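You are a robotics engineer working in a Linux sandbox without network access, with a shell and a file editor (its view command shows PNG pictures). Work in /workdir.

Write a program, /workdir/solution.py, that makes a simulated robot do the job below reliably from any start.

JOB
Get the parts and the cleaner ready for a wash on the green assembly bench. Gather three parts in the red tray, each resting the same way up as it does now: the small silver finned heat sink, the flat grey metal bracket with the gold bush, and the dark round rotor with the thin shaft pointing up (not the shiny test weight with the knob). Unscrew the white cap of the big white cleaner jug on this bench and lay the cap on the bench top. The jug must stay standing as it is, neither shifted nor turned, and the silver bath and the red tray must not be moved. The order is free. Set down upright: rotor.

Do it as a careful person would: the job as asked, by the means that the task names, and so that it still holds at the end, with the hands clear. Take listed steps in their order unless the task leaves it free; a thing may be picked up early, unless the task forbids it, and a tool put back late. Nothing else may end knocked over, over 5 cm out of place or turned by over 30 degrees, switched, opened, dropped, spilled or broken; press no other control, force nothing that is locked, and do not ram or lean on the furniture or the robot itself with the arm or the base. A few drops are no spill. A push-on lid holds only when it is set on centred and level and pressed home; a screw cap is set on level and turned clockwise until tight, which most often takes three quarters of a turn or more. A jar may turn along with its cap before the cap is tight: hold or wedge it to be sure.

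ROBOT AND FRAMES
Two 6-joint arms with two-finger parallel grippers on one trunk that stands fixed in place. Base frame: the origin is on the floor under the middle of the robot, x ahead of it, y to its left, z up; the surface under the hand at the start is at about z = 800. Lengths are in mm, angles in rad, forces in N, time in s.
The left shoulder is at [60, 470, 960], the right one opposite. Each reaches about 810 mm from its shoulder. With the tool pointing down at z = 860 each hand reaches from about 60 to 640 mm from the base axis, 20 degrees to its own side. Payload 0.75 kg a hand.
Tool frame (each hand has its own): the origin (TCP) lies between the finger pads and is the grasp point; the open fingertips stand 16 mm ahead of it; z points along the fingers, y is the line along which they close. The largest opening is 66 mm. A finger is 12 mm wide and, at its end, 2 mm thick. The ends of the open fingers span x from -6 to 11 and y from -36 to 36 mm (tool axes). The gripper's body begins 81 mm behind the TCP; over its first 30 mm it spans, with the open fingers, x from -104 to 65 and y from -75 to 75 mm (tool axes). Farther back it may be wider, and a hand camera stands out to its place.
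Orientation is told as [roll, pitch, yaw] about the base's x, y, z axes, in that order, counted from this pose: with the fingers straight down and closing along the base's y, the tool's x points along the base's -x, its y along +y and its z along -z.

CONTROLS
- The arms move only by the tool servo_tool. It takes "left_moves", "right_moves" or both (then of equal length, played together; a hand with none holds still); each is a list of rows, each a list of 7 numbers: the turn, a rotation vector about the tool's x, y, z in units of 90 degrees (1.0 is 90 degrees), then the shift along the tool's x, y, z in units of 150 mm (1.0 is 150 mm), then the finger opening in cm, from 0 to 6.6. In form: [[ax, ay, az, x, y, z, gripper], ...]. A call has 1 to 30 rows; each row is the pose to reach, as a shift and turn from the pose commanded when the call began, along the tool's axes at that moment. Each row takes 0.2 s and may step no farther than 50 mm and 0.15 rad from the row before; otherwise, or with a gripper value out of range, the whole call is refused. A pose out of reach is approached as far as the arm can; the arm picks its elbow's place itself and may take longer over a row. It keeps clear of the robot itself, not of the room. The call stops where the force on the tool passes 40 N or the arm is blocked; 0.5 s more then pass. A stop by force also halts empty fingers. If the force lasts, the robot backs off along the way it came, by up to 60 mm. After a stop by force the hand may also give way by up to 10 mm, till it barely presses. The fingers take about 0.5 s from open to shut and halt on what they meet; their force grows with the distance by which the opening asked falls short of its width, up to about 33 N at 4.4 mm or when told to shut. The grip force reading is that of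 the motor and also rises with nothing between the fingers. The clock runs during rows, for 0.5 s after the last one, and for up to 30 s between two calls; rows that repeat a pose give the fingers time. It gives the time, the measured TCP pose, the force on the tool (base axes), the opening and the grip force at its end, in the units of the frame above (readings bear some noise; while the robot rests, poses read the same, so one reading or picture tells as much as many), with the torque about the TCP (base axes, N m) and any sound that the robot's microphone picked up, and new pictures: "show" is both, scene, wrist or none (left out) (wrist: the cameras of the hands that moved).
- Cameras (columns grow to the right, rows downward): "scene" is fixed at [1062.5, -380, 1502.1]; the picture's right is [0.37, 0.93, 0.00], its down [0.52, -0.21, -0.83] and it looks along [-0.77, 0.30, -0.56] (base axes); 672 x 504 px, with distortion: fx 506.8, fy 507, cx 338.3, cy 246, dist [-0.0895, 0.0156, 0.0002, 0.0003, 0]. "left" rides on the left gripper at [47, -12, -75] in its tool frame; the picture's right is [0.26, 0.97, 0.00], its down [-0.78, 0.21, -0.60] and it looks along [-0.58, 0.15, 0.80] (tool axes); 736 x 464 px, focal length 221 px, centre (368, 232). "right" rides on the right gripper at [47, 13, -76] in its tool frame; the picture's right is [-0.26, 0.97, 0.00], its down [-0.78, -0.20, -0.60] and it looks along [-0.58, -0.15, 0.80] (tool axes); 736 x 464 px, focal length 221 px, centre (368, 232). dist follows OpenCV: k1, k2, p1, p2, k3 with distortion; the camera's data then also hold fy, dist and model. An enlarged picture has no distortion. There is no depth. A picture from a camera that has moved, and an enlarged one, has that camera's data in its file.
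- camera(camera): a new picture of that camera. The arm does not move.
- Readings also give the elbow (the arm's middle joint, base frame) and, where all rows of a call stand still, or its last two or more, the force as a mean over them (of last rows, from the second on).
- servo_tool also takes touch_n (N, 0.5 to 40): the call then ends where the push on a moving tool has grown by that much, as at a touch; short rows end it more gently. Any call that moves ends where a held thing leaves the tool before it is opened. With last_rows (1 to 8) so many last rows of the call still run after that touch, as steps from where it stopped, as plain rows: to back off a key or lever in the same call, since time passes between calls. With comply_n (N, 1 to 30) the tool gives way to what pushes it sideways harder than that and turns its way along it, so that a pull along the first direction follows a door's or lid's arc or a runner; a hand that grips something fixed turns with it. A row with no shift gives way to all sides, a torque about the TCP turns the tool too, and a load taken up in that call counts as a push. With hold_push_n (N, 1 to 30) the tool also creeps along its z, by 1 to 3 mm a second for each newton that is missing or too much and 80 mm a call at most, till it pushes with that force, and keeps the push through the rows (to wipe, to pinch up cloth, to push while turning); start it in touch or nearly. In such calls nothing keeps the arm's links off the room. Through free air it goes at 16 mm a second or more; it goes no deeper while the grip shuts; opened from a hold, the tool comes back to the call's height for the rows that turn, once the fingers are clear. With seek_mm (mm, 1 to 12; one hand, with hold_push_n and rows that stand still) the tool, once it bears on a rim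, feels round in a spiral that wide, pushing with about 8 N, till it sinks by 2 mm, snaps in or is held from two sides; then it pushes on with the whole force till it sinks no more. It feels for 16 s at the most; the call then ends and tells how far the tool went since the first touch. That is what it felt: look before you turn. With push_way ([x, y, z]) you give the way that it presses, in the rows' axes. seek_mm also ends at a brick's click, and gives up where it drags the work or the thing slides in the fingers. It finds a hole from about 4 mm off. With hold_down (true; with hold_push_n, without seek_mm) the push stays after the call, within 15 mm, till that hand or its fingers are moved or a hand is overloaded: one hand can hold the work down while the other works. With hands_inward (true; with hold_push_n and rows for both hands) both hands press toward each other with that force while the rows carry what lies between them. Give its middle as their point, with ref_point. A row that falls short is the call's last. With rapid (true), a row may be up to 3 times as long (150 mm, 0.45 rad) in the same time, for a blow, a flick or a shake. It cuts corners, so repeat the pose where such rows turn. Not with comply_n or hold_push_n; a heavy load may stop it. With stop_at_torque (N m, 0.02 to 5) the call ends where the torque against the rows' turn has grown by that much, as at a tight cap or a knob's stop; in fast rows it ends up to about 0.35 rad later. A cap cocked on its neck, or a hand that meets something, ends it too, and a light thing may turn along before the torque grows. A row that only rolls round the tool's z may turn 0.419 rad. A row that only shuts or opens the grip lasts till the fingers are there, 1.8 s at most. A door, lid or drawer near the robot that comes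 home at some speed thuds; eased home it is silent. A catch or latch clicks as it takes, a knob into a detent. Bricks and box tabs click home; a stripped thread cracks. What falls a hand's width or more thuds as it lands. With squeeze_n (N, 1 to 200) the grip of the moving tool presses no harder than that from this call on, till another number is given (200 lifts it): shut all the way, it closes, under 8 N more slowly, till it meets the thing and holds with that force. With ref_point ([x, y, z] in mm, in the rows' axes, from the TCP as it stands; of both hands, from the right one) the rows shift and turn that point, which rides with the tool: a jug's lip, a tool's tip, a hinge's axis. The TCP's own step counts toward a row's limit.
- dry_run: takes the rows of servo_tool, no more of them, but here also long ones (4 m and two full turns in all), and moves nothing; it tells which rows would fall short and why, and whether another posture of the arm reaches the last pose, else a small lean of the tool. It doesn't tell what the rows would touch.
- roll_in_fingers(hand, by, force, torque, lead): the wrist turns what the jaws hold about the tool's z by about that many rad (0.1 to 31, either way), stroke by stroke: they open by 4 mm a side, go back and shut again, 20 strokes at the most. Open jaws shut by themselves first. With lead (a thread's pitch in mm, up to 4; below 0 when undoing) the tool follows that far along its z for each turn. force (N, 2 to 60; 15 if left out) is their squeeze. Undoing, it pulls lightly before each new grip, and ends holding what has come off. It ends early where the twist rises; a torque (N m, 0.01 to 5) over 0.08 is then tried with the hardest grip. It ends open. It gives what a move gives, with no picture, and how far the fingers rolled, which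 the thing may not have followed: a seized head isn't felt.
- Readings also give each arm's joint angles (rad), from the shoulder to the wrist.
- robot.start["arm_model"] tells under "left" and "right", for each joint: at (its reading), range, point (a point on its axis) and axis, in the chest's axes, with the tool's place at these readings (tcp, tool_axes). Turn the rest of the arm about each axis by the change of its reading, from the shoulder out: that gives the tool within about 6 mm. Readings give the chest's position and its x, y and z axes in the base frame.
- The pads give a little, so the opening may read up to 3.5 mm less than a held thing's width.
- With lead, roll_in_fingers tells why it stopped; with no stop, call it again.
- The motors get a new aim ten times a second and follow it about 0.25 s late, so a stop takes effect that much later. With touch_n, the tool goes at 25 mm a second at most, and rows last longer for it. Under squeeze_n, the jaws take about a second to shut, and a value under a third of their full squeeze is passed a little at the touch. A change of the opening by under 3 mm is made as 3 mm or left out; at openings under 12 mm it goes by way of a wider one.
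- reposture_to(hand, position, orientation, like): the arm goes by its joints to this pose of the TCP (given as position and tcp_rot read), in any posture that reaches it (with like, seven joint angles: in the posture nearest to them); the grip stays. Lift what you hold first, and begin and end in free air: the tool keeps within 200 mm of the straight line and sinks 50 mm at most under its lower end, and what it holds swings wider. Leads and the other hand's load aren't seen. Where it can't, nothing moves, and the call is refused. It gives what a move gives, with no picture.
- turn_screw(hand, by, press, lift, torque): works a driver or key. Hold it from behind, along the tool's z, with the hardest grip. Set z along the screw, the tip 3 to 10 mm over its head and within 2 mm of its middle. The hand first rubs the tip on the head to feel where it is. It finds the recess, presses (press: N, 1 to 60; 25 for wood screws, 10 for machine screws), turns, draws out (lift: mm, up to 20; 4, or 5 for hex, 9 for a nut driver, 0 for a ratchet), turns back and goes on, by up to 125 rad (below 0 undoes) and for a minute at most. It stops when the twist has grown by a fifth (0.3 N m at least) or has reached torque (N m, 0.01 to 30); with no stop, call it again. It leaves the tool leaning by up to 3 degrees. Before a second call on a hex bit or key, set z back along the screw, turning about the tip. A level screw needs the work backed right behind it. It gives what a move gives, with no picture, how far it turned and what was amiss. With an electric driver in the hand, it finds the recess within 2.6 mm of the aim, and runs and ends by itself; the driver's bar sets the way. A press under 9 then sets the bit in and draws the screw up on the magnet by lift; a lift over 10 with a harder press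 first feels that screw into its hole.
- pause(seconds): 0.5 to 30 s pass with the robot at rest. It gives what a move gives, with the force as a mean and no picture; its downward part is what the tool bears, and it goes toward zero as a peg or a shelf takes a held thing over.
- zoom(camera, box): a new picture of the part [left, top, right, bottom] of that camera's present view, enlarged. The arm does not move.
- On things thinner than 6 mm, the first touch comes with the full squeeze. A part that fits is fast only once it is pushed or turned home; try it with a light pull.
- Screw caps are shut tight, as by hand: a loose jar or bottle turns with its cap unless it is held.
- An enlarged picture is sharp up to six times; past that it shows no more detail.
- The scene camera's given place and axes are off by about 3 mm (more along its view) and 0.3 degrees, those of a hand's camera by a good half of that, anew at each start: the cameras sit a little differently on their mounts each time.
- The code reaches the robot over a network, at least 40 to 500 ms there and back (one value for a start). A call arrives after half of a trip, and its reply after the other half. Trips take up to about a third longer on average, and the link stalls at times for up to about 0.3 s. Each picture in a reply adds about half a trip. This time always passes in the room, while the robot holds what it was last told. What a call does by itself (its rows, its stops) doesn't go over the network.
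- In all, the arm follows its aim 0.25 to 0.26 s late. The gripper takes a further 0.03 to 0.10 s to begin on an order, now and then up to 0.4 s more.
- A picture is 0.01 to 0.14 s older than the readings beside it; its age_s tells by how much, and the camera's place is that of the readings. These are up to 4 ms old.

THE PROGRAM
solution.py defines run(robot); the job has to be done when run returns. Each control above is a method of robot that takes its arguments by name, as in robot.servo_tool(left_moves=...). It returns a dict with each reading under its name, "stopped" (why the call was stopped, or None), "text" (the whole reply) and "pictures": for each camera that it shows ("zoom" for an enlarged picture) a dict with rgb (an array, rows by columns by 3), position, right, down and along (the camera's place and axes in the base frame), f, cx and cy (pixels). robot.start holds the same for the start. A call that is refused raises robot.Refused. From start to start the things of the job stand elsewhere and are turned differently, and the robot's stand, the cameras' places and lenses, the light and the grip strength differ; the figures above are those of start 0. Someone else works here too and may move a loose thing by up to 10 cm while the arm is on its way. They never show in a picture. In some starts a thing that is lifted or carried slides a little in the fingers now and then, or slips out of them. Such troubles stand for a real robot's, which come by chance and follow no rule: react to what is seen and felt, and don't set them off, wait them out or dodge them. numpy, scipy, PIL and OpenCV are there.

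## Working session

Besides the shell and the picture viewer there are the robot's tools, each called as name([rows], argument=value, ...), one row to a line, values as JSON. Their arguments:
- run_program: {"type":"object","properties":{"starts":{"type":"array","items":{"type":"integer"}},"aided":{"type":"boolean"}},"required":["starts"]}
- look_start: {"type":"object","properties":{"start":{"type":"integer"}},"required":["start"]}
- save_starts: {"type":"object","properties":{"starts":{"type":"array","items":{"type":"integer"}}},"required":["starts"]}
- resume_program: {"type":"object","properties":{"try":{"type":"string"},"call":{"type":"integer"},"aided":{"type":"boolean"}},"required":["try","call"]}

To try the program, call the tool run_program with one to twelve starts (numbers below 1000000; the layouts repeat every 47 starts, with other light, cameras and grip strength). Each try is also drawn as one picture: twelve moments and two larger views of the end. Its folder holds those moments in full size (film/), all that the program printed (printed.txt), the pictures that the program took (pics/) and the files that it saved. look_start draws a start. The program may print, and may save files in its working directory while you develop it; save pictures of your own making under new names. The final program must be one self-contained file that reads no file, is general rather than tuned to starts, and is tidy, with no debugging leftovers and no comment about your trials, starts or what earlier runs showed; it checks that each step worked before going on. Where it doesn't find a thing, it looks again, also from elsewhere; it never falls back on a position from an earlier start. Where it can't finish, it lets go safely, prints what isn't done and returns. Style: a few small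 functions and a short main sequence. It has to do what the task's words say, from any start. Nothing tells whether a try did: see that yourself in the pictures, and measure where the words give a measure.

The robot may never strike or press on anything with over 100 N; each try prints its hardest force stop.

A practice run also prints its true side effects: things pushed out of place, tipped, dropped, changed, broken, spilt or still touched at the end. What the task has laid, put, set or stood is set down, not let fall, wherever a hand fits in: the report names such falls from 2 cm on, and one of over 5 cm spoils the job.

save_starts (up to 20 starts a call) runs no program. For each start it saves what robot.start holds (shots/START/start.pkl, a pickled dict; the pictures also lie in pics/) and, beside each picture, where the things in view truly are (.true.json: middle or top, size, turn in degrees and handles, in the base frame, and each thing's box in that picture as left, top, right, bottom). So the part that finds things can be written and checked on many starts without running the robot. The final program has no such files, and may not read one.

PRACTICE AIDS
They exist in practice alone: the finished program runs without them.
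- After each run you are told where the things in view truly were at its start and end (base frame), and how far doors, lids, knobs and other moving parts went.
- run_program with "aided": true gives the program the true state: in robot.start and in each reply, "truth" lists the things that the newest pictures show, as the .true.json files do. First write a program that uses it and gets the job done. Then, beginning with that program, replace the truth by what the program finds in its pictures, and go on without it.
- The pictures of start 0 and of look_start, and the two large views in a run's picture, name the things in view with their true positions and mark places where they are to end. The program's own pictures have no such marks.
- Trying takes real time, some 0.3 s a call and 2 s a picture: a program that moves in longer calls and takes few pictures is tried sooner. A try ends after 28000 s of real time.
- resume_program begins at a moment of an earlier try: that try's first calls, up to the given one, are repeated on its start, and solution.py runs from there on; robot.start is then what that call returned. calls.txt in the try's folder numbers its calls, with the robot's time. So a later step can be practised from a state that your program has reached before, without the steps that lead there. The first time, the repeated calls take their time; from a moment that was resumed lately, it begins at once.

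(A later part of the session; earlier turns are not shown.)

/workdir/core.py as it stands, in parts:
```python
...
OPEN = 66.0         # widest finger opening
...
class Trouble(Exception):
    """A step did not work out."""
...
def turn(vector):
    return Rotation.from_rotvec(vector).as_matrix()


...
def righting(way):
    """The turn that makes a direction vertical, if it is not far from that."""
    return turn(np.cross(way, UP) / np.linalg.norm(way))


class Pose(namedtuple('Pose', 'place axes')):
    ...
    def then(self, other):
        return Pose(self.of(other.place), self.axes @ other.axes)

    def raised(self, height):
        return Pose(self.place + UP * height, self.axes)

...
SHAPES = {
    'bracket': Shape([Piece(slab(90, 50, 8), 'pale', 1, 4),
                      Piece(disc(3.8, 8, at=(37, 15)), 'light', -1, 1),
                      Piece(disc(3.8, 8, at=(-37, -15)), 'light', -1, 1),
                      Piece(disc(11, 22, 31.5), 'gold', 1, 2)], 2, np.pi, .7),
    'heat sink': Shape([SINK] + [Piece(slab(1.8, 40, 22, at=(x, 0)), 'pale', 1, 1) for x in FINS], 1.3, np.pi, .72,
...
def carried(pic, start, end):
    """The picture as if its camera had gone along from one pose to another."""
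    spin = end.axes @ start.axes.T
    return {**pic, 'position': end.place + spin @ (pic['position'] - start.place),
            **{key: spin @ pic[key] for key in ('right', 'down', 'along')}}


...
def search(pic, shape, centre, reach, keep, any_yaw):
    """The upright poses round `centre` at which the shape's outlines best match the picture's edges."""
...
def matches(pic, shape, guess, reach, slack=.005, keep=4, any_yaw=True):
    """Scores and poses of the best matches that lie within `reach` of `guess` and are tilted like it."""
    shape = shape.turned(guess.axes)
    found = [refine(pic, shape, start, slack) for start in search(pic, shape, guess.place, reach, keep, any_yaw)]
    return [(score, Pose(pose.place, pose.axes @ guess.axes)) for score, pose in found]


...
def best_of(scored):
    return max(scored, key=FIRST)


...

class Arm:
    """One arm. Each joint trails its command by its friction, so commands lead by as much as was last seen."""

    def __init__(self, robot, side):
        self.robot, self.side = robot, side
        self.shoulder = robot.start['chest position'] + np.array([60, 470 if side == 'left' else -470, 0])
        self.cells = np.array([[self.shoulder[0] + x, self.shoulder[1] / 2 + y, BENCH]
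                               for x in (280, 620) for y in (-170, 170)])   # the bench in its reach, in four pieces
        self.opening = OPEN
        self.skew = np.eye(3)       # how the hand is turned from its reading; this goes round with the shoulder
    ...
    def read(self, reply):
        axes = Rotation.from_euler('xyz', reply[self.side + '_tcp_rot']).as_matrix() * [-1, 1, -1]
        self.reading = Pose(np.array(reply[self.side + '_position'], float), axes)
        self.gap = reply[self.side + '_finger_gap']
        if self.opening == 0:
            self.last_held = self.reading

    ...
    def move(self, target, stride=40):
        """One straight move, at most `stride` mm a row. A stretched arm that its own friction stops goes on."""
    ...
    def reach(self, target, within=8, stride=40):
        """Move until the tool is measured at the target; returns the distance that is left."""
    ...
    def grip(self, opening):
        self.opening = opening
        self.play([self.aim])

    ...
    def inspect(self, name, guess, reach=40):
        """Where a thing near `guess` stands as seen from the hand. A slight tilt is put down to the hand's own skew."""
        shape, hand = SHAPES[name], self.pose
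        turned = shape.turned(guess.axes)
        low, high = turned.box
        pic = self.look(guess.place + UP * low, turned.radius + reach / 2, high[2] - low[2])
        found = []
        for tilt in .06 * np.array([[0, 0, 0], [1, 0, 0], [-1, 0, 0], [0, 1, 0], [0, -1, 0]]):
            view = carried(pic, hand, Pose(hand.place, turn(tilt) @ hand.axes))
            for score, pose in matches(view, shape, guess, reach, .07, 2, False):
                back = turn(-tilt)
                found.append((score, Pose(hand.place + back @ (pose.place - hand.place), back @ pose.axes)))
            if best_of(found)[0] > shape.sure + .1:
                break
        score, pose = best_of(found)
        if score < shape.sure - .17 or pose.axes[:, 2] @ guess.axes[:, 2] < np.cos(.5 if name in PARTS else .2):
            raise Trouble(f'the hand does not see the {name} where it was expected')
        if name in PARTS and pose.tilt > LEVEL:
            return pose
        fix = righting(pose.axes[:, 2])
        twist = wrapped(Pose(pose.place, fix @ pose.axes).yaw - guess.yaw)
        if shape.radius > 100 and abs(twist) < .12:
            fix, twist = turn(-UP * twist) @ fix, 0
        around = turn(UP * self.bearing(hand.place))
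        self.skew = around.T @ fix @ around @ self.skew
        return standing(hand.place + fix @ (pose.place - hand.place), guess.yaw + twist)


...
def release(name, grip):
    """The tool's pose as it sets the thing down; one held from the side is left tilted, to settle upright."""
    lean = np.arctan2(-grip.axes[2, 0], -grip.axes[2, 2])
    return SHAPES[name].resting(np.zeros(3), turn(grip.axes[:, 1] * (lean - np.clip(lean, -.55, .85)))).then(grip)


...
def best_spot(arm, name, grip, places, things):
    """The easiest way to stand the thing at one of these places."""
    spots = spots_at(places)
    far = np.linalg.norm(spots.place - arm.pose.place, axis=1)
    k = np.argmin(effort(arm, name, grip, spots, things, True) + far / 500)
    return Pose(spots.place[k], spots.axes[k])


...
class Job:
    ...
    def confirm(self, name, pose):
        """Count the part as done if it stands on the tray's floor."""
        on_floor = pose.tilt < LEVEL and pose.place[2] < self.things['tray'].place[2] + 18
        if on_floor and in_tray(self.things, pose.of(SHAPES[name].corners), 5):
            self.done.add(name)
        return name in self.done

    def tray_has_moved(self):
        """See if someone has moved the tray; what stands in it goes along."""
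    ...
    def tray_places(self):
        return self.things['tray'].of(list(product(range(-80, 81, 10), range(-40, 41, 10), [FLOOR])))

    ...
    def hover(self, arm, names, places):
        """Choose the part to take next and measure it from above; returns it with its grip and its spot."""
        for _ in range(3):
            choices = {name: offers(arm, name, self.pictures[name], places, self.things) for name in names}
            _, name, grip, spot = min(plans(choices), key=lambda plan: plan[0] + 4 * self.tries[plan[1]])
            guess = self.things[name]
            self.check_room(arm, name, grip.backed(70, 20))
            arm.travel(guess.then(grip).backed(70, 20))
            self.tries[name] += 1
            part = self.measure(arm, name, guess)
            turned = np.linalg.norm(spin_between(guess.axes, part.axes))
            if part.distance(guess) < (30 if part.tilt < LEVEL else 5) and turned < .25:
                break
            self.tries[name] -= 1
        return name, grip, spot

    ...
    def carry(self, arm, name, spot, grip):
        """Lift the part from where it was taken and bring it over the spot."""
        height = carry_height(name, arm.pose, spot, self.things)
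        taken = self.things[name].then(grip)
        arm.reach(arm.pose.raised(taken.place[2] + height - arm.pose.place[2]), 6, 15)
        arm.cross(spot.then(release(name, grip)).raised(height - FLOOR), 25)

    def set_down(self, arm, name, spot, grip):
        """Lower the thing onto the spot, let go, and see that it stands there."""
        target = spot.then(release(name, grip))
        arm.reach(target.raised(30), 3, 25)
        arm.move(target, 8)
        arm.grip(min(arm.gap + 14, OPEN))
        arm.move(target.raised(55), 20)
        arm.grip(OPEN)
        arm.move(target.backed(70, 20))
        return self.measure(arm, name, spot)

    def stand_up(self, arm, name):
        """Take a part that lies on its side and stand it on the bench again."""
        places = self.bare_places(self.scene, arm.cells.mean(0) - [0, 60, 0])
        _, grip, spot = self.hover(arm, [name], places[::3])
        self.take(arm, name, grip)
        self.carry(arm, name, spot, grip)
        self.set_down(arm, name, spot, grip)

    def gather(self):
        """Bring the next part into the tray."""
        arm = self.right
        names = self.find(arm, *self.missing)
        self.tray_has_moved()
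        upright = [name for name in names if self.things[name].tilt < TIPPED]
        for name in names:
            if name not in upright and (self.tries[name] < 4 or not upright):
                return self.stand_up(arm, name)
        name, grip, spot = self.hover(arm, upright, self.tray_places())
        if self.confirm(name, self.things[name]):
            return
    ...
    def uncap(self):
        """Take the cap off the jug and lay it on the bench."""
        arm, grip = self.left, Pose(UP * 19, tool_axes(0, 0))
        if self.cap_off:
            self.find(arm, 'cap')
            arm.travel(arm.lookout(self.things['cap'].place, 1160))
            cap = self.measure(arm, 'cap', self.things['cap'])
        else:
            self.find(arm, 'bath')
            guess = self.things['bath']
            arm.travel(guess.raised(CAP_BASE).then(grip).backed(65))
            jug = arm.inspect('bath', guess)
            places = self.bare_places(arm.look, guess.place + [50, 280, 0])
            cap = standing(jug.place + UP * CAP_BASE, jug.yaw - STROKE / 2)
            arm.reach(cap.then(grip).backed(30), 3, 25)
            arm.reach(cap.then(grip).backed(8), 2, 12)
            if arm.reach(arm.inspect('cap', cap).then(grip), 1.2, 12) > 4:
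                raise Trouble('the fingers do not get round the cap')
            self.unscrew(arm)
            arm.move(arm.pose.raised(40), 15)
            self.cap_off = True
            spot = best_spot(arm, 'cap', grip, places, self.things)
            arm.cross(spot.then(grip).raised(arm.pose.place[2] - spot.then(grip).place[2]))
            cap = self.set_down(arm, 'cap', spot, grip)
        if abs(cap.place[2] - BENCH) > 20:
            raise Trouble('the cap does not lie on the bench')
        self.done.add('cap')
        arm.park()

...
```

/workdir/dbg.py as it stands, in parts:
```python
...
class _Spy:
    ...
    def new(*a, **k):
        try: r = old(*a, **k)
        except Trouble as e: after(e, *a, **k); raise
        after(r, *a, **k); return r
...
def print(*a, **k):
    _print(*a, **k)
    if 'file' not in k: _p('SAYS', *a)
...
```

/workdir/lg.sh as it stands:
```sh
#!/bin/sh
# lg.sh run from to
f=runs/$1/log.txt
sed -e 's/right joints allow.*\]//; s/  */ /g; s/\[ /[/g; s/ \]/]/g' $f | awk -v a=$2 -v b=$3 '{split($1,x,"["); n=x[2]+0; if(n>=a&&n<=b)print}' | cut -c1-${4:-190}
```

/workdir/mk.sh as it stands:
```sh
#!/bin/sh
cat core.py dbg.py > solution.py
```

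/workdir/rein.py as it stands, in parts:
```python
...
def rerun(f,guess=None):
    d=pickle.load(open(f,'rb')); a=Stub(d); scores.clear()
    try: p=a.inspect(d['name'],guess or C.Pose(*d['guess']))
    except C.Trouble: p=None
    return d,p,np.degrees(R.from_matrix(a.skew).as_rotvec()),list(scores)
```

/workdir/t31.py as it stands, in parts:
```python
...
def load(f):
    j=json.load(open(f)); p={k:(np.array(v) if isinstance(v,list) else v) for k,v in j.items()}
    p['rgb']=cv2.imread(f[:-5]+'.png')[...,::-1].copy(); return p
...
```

View /workdir/v/s59.png

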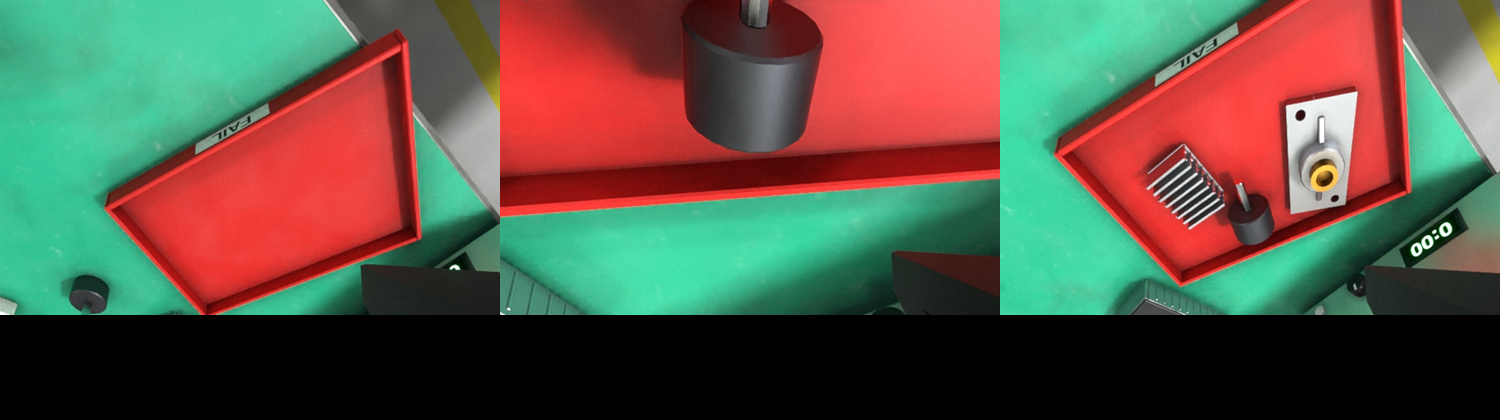

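```bash
cd /workdir; cat rein.py | head -40; python - <<'E'
import glob,re,numpy as np
rows=[]
for f in sorted(glob.glob('runs/0[23]*/log.txt')):
    if int(f[5:8])<25: continue
    for l in open(f):
        m=re.search(r'INSPECT (\d+) (tray|rotor|heat sink|bracket) \[([^\]]*)\] (.*) guess .*true \[([^\]]*)\] (\S+) tilt (\S+)',l)
        if not m: continue
        sc=[float(x) for x in m[3].split(',')][-5:]
        true=np.array([float(x) for x in m[5].split(',')])
        s=re.match(r'\[([^\]]*)\]',m[4]); seen=np.array([float(x) for x in s[1].split()]) if s else None
        rows.append((f[5:-8],int(m[1]),m[2],max(sc),len(sc),seen,true,m[7],'TILT' in m[4]))
T=[r for r in rows if r[2]=='tray' and r[5] is not None]
print(len(T))
e=np.array([r[5]-r[6]+[0,0,11] for r in T]); sc=np.array([r[3] for r in T])
print(np.percentile(sc,[0,5,25,50,75,100]))
print(np.percentile(np.hypot(e[:,0],e[:,1]),[50,75,90,95,100]), np.percentile(e[:,2],[0,5,50,95,100]))
seen=set()
for r,x in zip(T,e):
    if (np.hypot(*x[:2])>16 or abs(x[2])>9 or r[3]<.89) and r[0] not in seen: print(r[0],r[1],r[3],r[4],x.round()); seen.add(r[0])
for name in ('rotor','heat sink','bracket'):
    R=[r for r in rows if r[2]==name and not r[8]]
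    up=np.array([r[3] for r in R if r[7] in ('0','1','2','3') and r[5] is not None]); 
    print(name,len(up),np.percentile(up,[0,1,5,25,50]), 'not upright accepted:',[(r[0],r[1],r[3],r[7]) for r in R if r[7] not in ('0','1','2','3','None') and r[5] is not None][:12])
E
```

```text
import glob,pickle,numpy as np,core as C
from scipy.spatial.transform import Rotation as R
class Stub(C.Arm):
    def __init__(s,d):
        s.d=d; s.shoulder=np.array([60,470 if d['side']=='left' else -470,960.]); s.skew=np.eye(3); s.reading=C.Pose(d['tcp'],np.eye(3))
    def look(s,*a): return s.d['pic']
scores=[]
_m=C.matches
def m(*a,**k):
    r=_m(*a,**k); scores.append(max(x[0] for x in r)); return r
C.matches=m
def rerun(f,guess=None):
    d=pickle.load(open(f,'rb')); a=Stub(d); scores.clear()
    try: p=a.inspect(d['name'],guess or C.Pose(*d['guess']))
    except C.Trouble: p=None
    return d,p,np.degrees(R.from_matrix(a.skew).as_rotvec()),list(scores)
354
[0.68 0.83 0.93 0.95 0.95 0.96]
[ 5.41063718  8.99096627 12.09289045 17.50101872 45.15229784] [-7.    -5.135 -1.7    5.935 14.2  ]
025_start16 14 0.92 1 [17.  0.  4.]
025_start3 20 0.83 1 [ 1.  0. -3.]
026_start5 4 0.82 1 [  7. -20.  -4.]
027_start8 19 0.92 1 [14. 12.  3.]
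028_start11 1 0.8 1 [ 19. -12.   5.]
029_start25 4 0.88 2 [ 7. -4. -5.]
032_start16 1 0.81 1 [-37. -23.   3.]
032_start20 11 0.88 1 [ 0. -1.  1.]
032_start5 4 0.79 1 [  7. -20.  -2.]
032_start7 27 0.81 1 [-3. 12.  2.]
033_start16 1 0.83 1 [-43. -13.   8.]
034_start16 4 0.9 1 [16.  5.  5.]
035_start13 4 0.87 1 [-3. -4. -2.]
035_start16 1 0.91 1 [16.  5.  5.]
035_start5 1 0.82 1 [  7. -19.  -2.]
035_start7 7 0.88 1 [-4. 20.  1.]
036_start58 4 0.79 1 [ 20. -17.   6.]
037_start59 4 0.88 1 [ 9. 27. 14.]
037_start71 4 0.79 1 [ 15. -18.   2.]
rotor 424 [0.63   0.6646 0.7215 0.8    0.83  ] not upright accepted: [('028_start12', 17, 0.83, '90'), ('028_start12', 18, 0.87, '90'), ('028_start12', 19, 0.81, '90'), ('028_start12', 20, 0.8, '90'), ('028_start12', 22, 0.84, '90'), ('028_start12', 25, 0.84, '90'), ('028_start12', 28, 0.84, '90'), ('037_start59', 10, 0.63, '90')]
heat sink 332 [0.79 0.82 0.84 0.87 0.88] not upright accepted: [('027_start4', 30, 0.43, '90')]
bracket 397 [0.61   0.7296 0.808  0.89   0.92  ] not upright accepted: [('032_start5', 18, 0.71, '15')]
```

```bash
cd /workdir; cat > t40.py <<'E'
import glob,pickle,sys,time,numpy as np,core as C,rein
from scipy.spatial.transform import Rotation as R
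def allfits(d,tilts,keep=2,shape=None,slack=.07):
    shape=shape or C.SHAPES[d['name']]; hand=C.Pose(d['tcp'],np.eye(3)); guess=C.Pose(*d['guess']); out=[]
    for tilt in tilts:
        view=C.carried(d['pic'],hand,C.Pose(hand.place,C.turn(tilt)))
        f=[]
        for s,p in C.matches(view,shape,guess,40,slack,keep,False):
            back=C.turn(-tilt); p=C.Pose(hand.place+back@(p.place-hand.place),back@p.axes)
            fix=C.righting(p.axes[:,2]); f.append((s,hand.place+fix@(p.place-hand.place)))
        out.append(C.best_of(f))
    return out
T5=.06*np.array([[0,0,0],[1,0,0],[-1,0,0],[0,1,0],[0,-1,0]])
def trays():
    for dd in sorted(glob.glob('runs/0[23]*')):
        if int(dd[5:8])<25: continue
        n=0
        for f in sorted(glob.glob(dd+'/ins*.pkl')):
            d=pickle.load(open(f,'rb'))
            if d['name']=='tray':
                n+=1
                if n<=2: yield f,d
if __name__=='__main__':
    t=time.time(); res=[]
    for f,d in trays():
        o=allfits(d,T5); true=np.array(d['truth']['tray']['centre'])-[0,0,11]
        b=C.best_of(o); first=next((C.best_of(o[:k+1]) for k in range(5) if C.best_of(o[:k+1])[0]>.78),b)
        res.append((b[0],*(b[1]-true),first[0],*(first[1]-true)))
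        if b[0]<.91 or np.linalg.norm(b[1]-first[1])>5: print(f[5:-4],np.round([x[0] for x in o],2),'best',(b[1]-true).round(),'first',(first[1]-true).round())
    r=np.array(res); print(len(r),time.time()-t, np.percentile(np.hypot(r[:,1],r[:,2]),[50,90,99,100]),np.percentile(r[:,3],[0,5,95,100]))
E
python t40.py
```

```text
025_start13/ins04 [0.92 0.92 0.94 0.94 0.92] best [-4. -4. -2.] first [ 7. -8. -5.]
025_start16/ins04 [0.9  0.8  0.9  0.9  0.62] best [4. 6. 5.] first [4. 6. 5.]
025_start16/ins14 [0.92 0.83 0.95 0.95 0.81] best [-5. -2.  5.] first [17. -0.  4.]
025_start17/ins14 [0.91 0.94 0.94 0.94 0.91] best [-4.  2.  0.] first [11. -2. -2.]
026_start5/ins04 [0.82 0.95 0.41 0.36 0.95] best [ 3. -5. -6.] first [  5. -19.  -3.]
027_start10/ins01 [0.92 0.84 0.95 0.95 0.95] best [-1. -7.  2.] first [16. -2.  3.]
027_start8/ins04 [0.93 0.91 0.88 0.94 0.9 ] best [ 1. -2. -1.] first [10.  5.  2.]
028_start11/ins01 [0.8  0.95 0.8  0.81 0.9 ] best [-3.  4. -6.] first [10. -6.  5.]
028_start11/ins04 [0.8  0.95 0.8  0.95 0.95] best [ 6. -2. -6.] first [ 20. -15.   4.]
028_start8/ins07 [0.93 0.93 0.88 0.95 0.93] best [ 1. -2. -1.] first [10.  6.  2.]
029_start25/ins04 [0.77 0.88 0.88 0.73 0.88] best [ 9. -4. -5.] first [ 7. -3. -5.]
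029_start25/ins14 [0.89 0.89 0.74 0.89 0.89] best [ 7. -4. -6.] first [ 7. -4. -5.]
029_start28/ins04 [0.91 0.74 0.95 0.95 0.74] best [ 6.  1. -3.] first [12.  9. -1.]
030_start8/ins07 [0.93 0.93 0.95 0.95 0.93] best [ 1. -2. -1.] first [10.  5.  2.]
031_start12/ins04 [0.91 0.84 0.91 0.91 0.83] best [-7.  6.  5.] first [-5.  6.  6.]
031_start8/ins07 [0.93 0.93 0.95 0.95 0.93] best [ 1. -2. -1.] first [10.  5.  2.]
032_start13/ins01 [0.92 0.94 0.94 0.94 0.92] best [-4. -4. -2.] first [ 7. -9. -5.]
032_start16/ins01 [0.81 0.61 0.92 0.95 0.79] best [-5.  4.  4.] first [-39. -22.   3.]
032_start5/ins04 [0.79 0.93 0.38 0.38 0.93] best [ 2. -5. -5.] first [  5. -19.  -2.]
033_start16/ins01 [0.83 0.59 0.92 0.95 0.84] best [-5.  4.  4.] first [-46. -12.   8.]
034_start13/ins04 [0.91 0.92 0.94 0.94 0.92] best [-4. -4. -2.] first [ 6. -9. -5.]
034_start16/ins04 [0.9  0.69 0.95 0.95 0.8 ] best [-4.  2.  4.] first [12.  9.  5.]
035_start13/ins04 [0.87 0.87 0.87 0.87 0.85] best [-3. -4. -2.] first [-3. -4. -2.]
035_start16/ins01 [0.91 0.83 0.92 0.95 0.81] best [-4.  4.  4.] first [13.  8.  5.]
035_start16/ins07 [0.95 0.95 0.95 0.95 0.95] best [ 1. -2.  4.] first [-4. -3.  5.]
035_start5/ins01 [0.82 0.95 0.57 0.51 0.95] best [  8. -10.  -6.] first [ 11. -23.  -2.]
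035_start7/ins07 [0.88 0.75 0.94 0.94 0.66] best [-2.  2.  1.] first [-3. 20.  1.]
036_start55/ins04 [0.91 0.91 0.95 0.95 0.91] best [ 2. -1.  1.] first [8. 9. 3.]
036_start56/ins04 [0.9  0.83 0.95 0.95 0.78] best [-2.  5.  3.] first [ 9. 11.  5.]
036_start56/ins14 [0.93 0.87 0.94 0.93 0.61] best [1. 6. 5.] first [ 9. 12.  7.]
036_start58/ins04 [0.79 0.95 0.79 0.95 0.88] best [-1.  4. -4.] first [11. -8.  6.]
037_start59/ins04 [0.88 0.53 0.94 0.73 0.76] best [-2.  9.  7.] first [ 9. 27. 14.]
037_start71/ins04 [0.79 0.95 0.81 0.6  0.95] best [ 11. -13.  -5.] first [ 17. -21.   2.]
037_start72/ins04 [0.89 0.89 0.89 0.74 0.89] best [ 6. -6. -3.] first [ 4. -6. -4.]
037_start72/ins14 [0.91 0.91 0.91 0.9  0.91] best [ 5. -6. -4.] first [ 3. -6. -4.]
172 104.91322135925293 [ 5.21768707 12.46997846 15.74127276 17.7329918 ] [-6.86036223 -5.68815515  4.92650223  7.2649131 ]
```

```bash
cd /workdir; cat > t41.py <<'E'
import glob,pickle,sys,time,numpy as np,core as C,t40,itertools
T9=.055*np.array([(x,y,0) for x in (0,1,-1) for y in (0,1,-1)])
which=sys.argv[1].split(',')
res={}
for dd in sorted(glob.glob('runs/03[4-7]*')+glob.glob('runs/029*')):
    n={}
    for f in sorted(glob.glob(dd+'/ins*.pkl')):
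        d=pickle.load(open(f,'rb')); name=d['name']
        if name not in which or d['seen'] is None or C.Pose(*d['guess']).tilt>.1: continue
        n[name]=n.get(name,0)+1
        if n[name]>2: continue
        t=time.time(); o5=t40.allfits(d,t40.T5); o9=t40.allfits(d,T9); t=time.time()-t
        sure=C.SHAPES[name].sure
        b5,b9=C.best_of(o5),C.best_of(o9); first=next((C.best_of(o5[:k+1]) for k in range(5) if C.best_of(o5[:k+1])[0]>sure+.1),b5)
        res.setdefault(name,[]).append((b9[0]-first[0],b9[0]-b5[0],np.linalg.norm(b9[1]-first[1]),np.linalg.norm(b9[1]-b5[1]),t/14))
        if np.linalg.norm(b9[1]-(b5 if name=='tray' else first)[1])>4: print(f[5:-4],name,np.round([first[0],b5[0],b9[0]],2),(first[1]-b9[1]).round(),(b5[1]-b9[1]).round())
for k,r in res.items(): print(k,len(r),np.round(np.percentile(r,[50,90,100],axis=0),2).tolist())
E
(python t41.py tray,bath,cap > o1.txt &  python t41.py "rotor,heat sink,bracket" > o2.txt; wait); cat o1.txt o2.txt
```

```text
Still running in the background as job /tmp/bash_jobs.1000/1c39cbcf418e (pid 10060).
```

```bash
cd /workdir; cat /tmp/bash_jobs.1000/1c39cbcf418e/rc 2>/dev/null; cat o1.txt o2.txt; ps aux | grep t41 | head -3
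```

```text
0
029_start25/ins03 cap [0.92 0.93 0.93] [ 5.  4. -2.] [ 7.  5. -3.]
029_start28/ins03 cap [0.93 0.93 0.93] [ 4.  4. -1.] [ 2. -1. -1.]
036_start47/ins03 cap [0.92 0.92 0.93] [10.  4. -3.] [10.  4. -3.]
036_start49/ins03 cap [0.93 0.93 0.93] [ 3. -3. -1.] [ 0. -3. -0.]
036_start55/ins03 cap [0.94 0.94 0.94] [ 2.  3. -1.] [ 2. -0. -1.]
036_start56/ins14 tray [0.93 0.94 0.95] [15.  9.  3.] [7. 3. 1.]
036_start57/ins14 tray [0.95 0.95 0.95] [-2.  3.  1.] [-6.  3.  1.]
037_start59/ins03 cap [0.92 0.92 0.92] [ 8.  4. -3.] [ 8.  5. -3.]
037_start69/ins03 cap [0.92 0.93 0.93] [ 4.  5. -1.] [-1.  5. -0.]
037_start72/ins03 cap [0.93 0.93 0.93] [ 2.  4. -1.] [ 0. -0. -0.]
bath 38 [[0.0, 0.0, 0.12, 0.09, 0.22], [0.0, 0.0, 0.42, 0.28, 0.24], [0.01, 0.0, 0.83, 0.83, 0.25]]
cap 76 [[0.0, 0.0, 0.17, 0.13, 0.15], [0.0, 0.0, 3.95, 2.4, 0.16], [0.01, 0.01, 11.1, 11.41, 0.18]]
tray 88 [[0.0, 0.0, 0.72, 0.56, 0.12], [0.04, 0.0, 11.9, 1.66, 0.13], [0.17, 0.01, 22.39, 7.87, 0.16]]
034_start16/ins11 heat sink [0.86 0.86 0.86] [3. 4. 1.] [3. 4. 1.]
036_start47/ins08 heat sink [0.88 0.88 0.88] [-1.  5. -1.] [-0. -0.  0.]
036_start52/ins11 heat sink [0.85 0.85 0.85] [-3.  7.  4.] [ 0. -0.  0.]
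036_start53/ins08 heat sink [0.88 0.88 0.88] [ 3.  3. -0.] [ 1.  3. -0.]
bracket 88 [[0.0, 0.0, 0.26, 0.18, 0.15], [0.0, 0.0, 0.71, 0.53, 0.18], [0.02, 0.0, 1.49, 1.39, 0.21]]
heat sink 88 [[0.0, 0.0, 0.59, 0.21, 0.23], [0.0, 0.0, 2.22, 1.64, 0.26], [0.01, 0.01, 8.71, 5.16, 0.3]]
rotor 88 [[0.0, 0.0, 0.09, 0.09, 0.16], [0.0, 0.0, 0.26, 0.24, 0.18], [0.01, 0.01, 2.63, 2.63, 0.21]]
agent    10373  0.0  0.0   4320  2680 ?        S    06:02   0:00 grep t41
```

```bash
cd /workdir; grep -h "INSPECT \(17\|18\|22\|28\) " runs/028_start12/log.txt | cut -c1-190; python - <<'E'
import glob,re,numpy as np
out={}
for f in sorted(glob.glob('runs/0[23]*/log.txt')):
    if int(f[5:8])<25: continue
    L=open(f).read().split('\n'); name='cap'
    for i,l in enumerate(L):
        m=re.search(r'PLAN (\w+)',l)
        if m: name=m[1]
        if re.search(r'grip \d\d ->',l) and 'move' in L[i-1]:
            m=re.search(r'move (\w) \[([^\]]*)\] err \[([^\]]*)\].* g (\S+) ',L[i-1])
            g=float(m[4]); o=float(re.search(r'grip (\d+)',l)[1]); z=float(m[2].split()[2])
            if 25<g<50 and abs(o-g-14)<1 and z<880 and z!=819:
                out.setdefault('cap' if m[1]=='l' else name,[]).append((float(m[3].split()[2]),f[5:-8],l[:10]))
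for k,v in out.items():
    print(k,len(v),np.percentile([x[0] for x in v],[0,5,50,95,100]).round(1),[x for x in v if x[0]>7])
E
```

```text
[355 409s] INSPECT 17 rotor [0.83, 0.82, 0.76, 0.76, 0.83] [ 478.5 -314.4  796.1] -75 guess [ 470.  -315.1  800. ] -75 true [589.0, -189.0, 818.0] 142.0 tilt 90 skew [-1.6  2.3  0.5]
[372 440s] INSPECT 18 rotor [0.87] [ 472.8 -315.4  802. ] 0 guess [ 468.6 -313.8  800. ] -0 true [589.0, -189.0, 818.0] 142.0 tilt 90 skew [-1.4  4.9  0.6]
[429 524s] INSPECT 22 rotor [0.84, 0.84, 0.84, 0.84, 0.83] [447.2 -92.  809.8] -30 guess [455.2 -84.2 807.7] -30 true [589.0, -189.0, 818.0] 142.0 tilt 90 skew [-1.3  5.1  0.4]
[507 641s] INSPECT 28 rotor [0.84, 0.83, 0.84, 0.84, 0.83] [447.5 -92.4 809.8] -30 guess [455.2 -84.2 807.7] -30 true [589.0, -189.0, 818.0] 142.0 tilt 90 skew [-1.2  5.2  0.6]
rotor 93 [-3.2 -1.7  1.5  8.5 26.7] [(10.9, '027_start4', '[292 413s]'), (12.2, '027_start4', '[371 515s]'), (26.7, '032_start16', '[460 607s]'), (12.6, '036_start51', '[85 130s] '), (14.0, '037_start59', '[123 170s]')]
heat 79 [-2.5 -1.4  1.1  6.  11.9] [(7.1, '025_start13', '[108 171s]'), (11.9, '027_start4', '[588 855s]'), (8.6, '037_start69', '[117 161s]')]
bracket 72 [-2.7 -1.   3.7 10.6 18. ] [(7.5, '025_start21', '[154 252s]'), (10.1, '025_start7', '[112 157s]'), (7.6, '029_start23', '[78 126s] '), (12.1, '029_start24', '[151 229s]'), (7.3, '029_start26', '[162 203s]'), (10.0, '029_start3', '[170 252s]'), (18.0, '032_start5', '[521 547s]'), (8.8, '033_start13', '[36 53s]  '), (10.9, '034_start3', '[148 224s]'), (10.4, '034_start7', '[121 172s]'), (11.2, '035_start7', '[379 448s]'), (10.4, '036_start49', '[148 228s]'), (7.2, '037_start68', '[161 218s]'), (7.9, '037_start78', '[88 148s] ')]
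```

```bash
cd /workdir; python - <<'E'
import pickle
from PIL import Image
ims=[pickle.load(open(f'/workdir/runs/028_start12/ins{n:02d}.pkl','rb'))['pic']['rgb'] for n in (17,18,22)]
W=Image.new('RGB',(1200,300))
for i,im in enumerate(ims):
    im=Image.fromarray(im); im.thumbnail((400,300)); W.paste(im,(400*i,0))
W.save('/workdir/v/s12.png')
E
./lg.sh 036_start51 79 90 150;  ./lg.sh 029_start24 146 156 150
```

```text
[79 120s] move r [688.2 -320.7 873.9] err [-1.3 -1.7 -12.3] [-0.6 1.4 0.3] F [-4. -0. -10.] g 36.0 q [0.2 0.8 1. 0. 0.8 -0.1] 
[80 121s] move r [688.2 -320.7 873.9] err [-0.5 -1. -3.5] [-0.1 0.6 -0.1] F [27. 5. -6.] g 36.0 q [0.2 0.8 1. 0. 0.8 -0.1] 
[81 126s] move r [508.3 38.9 871.7] err [1.1 -2.6 -10.1] [-1. 0.2 -0.1] F [-22. -26. -2.] g 36.0 q [0.9 1. 0.8 -0.1 0.9 0.1] 
[82 126s] TRAY [0.69] False
[83 128s] move r [508.3 38.9 851.7] err [0. -0.9 -2.8] [-0.4 0.1 -0.1] F [5. 6. 4.] g 36.0 q [0.9 1. 0.8 -0. 0.8 0.1] 
[84 129s] move r [508.3 38.9 821.7] err [2.5 2.3 12.6] [1. -1.1 0.2] F [8. 9. 12.] g 36.0 q [0.9 1. 0.8 -0.1 0.8 0.1] 
[85 130s] grip 50 -> 50.3 [508.9 38.9 823.8] F [6. 5. 5.]
[86 133s] move r [508.3 38.9 876.7] err [0. 0.4 0.1] [0.2 -0.5 0.1] F [-3. -4. -9.] g 50.3 q [0.9 0.9 0.8 -0. 0.9 0.1] 
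[87 134s] grip 66 -> 66.0 [508.4 39.6 877.4] F [7. 9. 2.]
[88 136s] move r [494.5 25. 891.8] err [0.3 -0.2 -1.1] [-0.1 -0. 0.1] F [20. 24. -1.] g 66.0 q [0.9 0.8 0.9 -0. 0.8 0.1] 
[89 136s] INSPECT 7 rotor [0.77, 0.76, 0.77, 0.77, 0.76] [510.4 45.1 800.3] 30 guess [509.7 40.3 798.9] 30 true [509.0, 52.0, 829.0] -135.0 tilt 0 ske
[90 139s] move r [494.8 24.8 940.] err [-2. 0.7 2.7] [-0. 0.1 0.2] F [-3. -3. -9.] g 66.0 q [0.9 0.8 0.8 -0. 1. 0.1] 
[146 221s] move r [445.9 17.4 853.5] err [-1. -0.5 -6.4] [-0.5 0.3 -0.] F [5. 5. 5.] g 34.3 q [0.9 0.9 0.8 0.1 1.2 -0.4] 
[147 222s] move r [445.9 17.4 853.5] err [-3.1 -3.1 -8.] [-1.2 1.1 0.2] F [10. 12. -5.] g 34.3 q [0.9 0.9 0.8 0.1 1.2 -0.4] 
[148 224s] move r [445.9 17.4 853.5] err [0. -2.3 -6.2] [-0.7 0.2 -0.1] F [23. 28. -4.] g 34.3 q [0.9 0.9 0.8 0.1 1.2 -0.4] 
[149 225s] move r [445.9 17.4 853.5] err [3.6 1.8 3.8] [0.3 -0.6 -0.2] F [-3. -4. -10.] g 34.3 q [0.9 0.9 0.8 0.1 1.2 -0.4] 
[150 228s] move r [445.9 17.4 823.5] err [3.8 4. 12.1] [1.5 -0.7 -0.1] F [7. 9. 16.] g 34.3 q [0.9 0.9 0.8 0.1 1.1 -0.5] 
[151 229s] grip 48 -> 48.3 [447.9 18.9 825.1] F [4. 5. 8.]
[152 232s] move r [445.9 17.4 878.5] err [0.9 0.5 3.1] [0.2 -0.1 -0.1] F [-1. -2. -9.] g 48.3 q [0.9 0.9 0.8 0.1 1.2 -0.4] 
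[153 234s] grip 66 -> 66.0 [446.7 18.4 883.8] F [9. 10. 3.]
[154 235s] move r [444.9 13.7 896.2] err [1.4 0.1 1.3] [0.3 -0.2 -0.] F [23. 28. -0.] g 66.0 q [0.9 0.9 0.8 0.1 1.2 -0.4] 
[155 235s] INSPECT 13 bracket [0.93] [450. 18.5 798.9] -106 guess [446. 17.6 798.8] -105 true [444.0, 22.0, 815.0] 74.0 tilt 0 skew [1.7 -3.6 1.7]
[156 238s] move r [446.3 13.8 940.] err [0.3 -0.9 -7.1] [-0.6 0.2 -0.2] F [-20. -25. -5.] g 66.0 q [0.9 0.9 0.6 0.1 1.4 -0.4] 
```

View /workdir/v/s12.png

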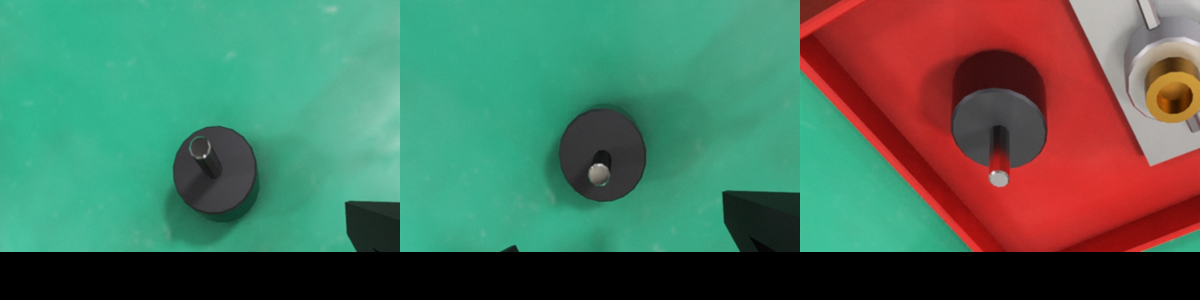

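```bash
cd /workdir; cp core.py core_v7.py; python - <<'E'
s=open('core.py').read()
def rep(a,b):
    global s
    assert s.count(a)==1,(s.count(a),a)
    s=s.replace(a,b)
rep('''        for tilt in .06 * np.array([[0, 0, 0], [1, 0, 0], [-1, 0, 0], [0, 1, 0], [0, -1, 0]]):
            view = carried(pic, hand, Pose(hand.place, turn(tilt) @ hand.axes))
            for score, pose in matches(view, shape, guess, reach, .07, 2, False):
                back = turn(-tilt)
                found.append((score, Pose(hand.place + back @ (pose.place - hand.place), back @ pose.axes)))
            if best_of(found)[0] > shape.sure + .1:
                break
''','''        for skew in SKEWS:
            view = carried(pic, hand, Pose(hand.place, skew @ hand.axes))
            for score, pose in matches(view, shape, guess, reach, .07, 2, False):
                found.append((score, Pose(hand.place + skew.T @ (pose.place - hand.place), skew.T @ pose.axes)))
            if name != 'tray' and best_of(found)[0] > shape.sure + .1:      # a tray's plain outline also fits askew
                break
''')
rep('''class Arm:
''','''# The ways in which a hand may be tilted from its reading, the likeliest first.
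SKEWS = turn(sorted(product((-.06, 0, .06), (-.06, 0, .06), [0]), key=np.linalg.norm))


class Arm:
''')
rep('''    def set_down(self, arm, name, spot, grip):
        """Lower the thing onto the spot, let go, and see that it stands there."""
        target = spot.then(release(name, grip))
        arm.reach(target.raised(30), 3, 25)
        arm.move(target, 8)
        arm.grip(min(arm.gap + 14, OPEN))
''','''    def lower(self, arm, name, spot, grip):
        """Lower the thing onto the spot; tells whether it got down there without meeting something."""
        target = spot.then(release(name, grip))
        arm.reach(target.raised(30), 3, 25)
        arm.move(target, 8)
        return arm.pose.place[2] < target.place[2] + 16

    def let_go(self, arm, name, spot, grip):
        """Open the fingers, draw back and see where the thing stands."""
        target = spot.then(release(name, grip))
        arm.grip(min(arm.gap + 14, OPEN))
''')
rep('''        self.carry(arm, name, spot, grip)
        self.set_down(arm, name, spot, grip)
''','''        self.carry(arm, name, spot, grip)
        self.lower(arm, name, spot, grip)
        self.let_go(arm, name, spot, grip)

    def put_in_tray(self, arm, name, spot, grip):
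        """Set the held part down in the tray, at another spot if the tray has moved or something is in the way."""
        for _ in range(4):
            self.carry(arm, name, spot, grip)
            if not self.tray_has_moved() and self.lower(arm, name, spot, grip):
                return self.let_go(arm, name, spot, grip)
            others = [place for place in self.tray_places() if np.linalg.norm(place - spot.place) > 30]
            spot = best_spot(arm, name, grip, others, self.things)
        raise Trouble(f'the {name} finds no place in the tray')
''')
rep('''        for _ in range(3):
            self.carry(arm, name, spot, grip)
            if not self.tray_has_moved():
                break
            spot = best_spot(arm, name, grip, self.tray_places(), self.things)
        if not self.confirm(name, self.set_down(arm, name, spot, grip)):
''','''        if not self.confirm(name, self.put_in_tray(arm, name, spot, grip)):
''')
rep('''            cap = self.set_down(arm, 'cap', spot, grip)
''','''            self.lower(arm, 'cap', spot, grip)
            cap = self.let_go(arm, 'cap', spot, grip)
''')
open('core.py','w').write(s)
E
awk 'length>120{print FILENAME": "FNR": "length}' core.py; grep -n set_down core.py dbg.py sab*.py; python - <<'E'
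import rein,core as C,numpy as np
print(C.SKEWS.shape)
for f in ['runs/037_start59/ins04.pkl','runs/033_start16/ins01.pkl','runs/037_start59/ins07.pkl']:
    d,p,sk,sc=rein.rerun(f); print(p.place.round(),sk.round(1),np.round(sc,2))
E
./mk.sh
```

```text
(9, 3, 3)
[403. -40. 807.] [-1.9  3.4  0.4] [0.88 0.94 0.76 0.73 0.53 0.76 0.94 0.64 0.43]
[452.  38. 804.] [-2.5  1.5 -1.7] [0.83 0.92 0.84 0.95 0.59 0.8  0.94 0.6  0.92]
[446. -72. 806.] [-0.  -0.6 -0. ] [0.89]
```

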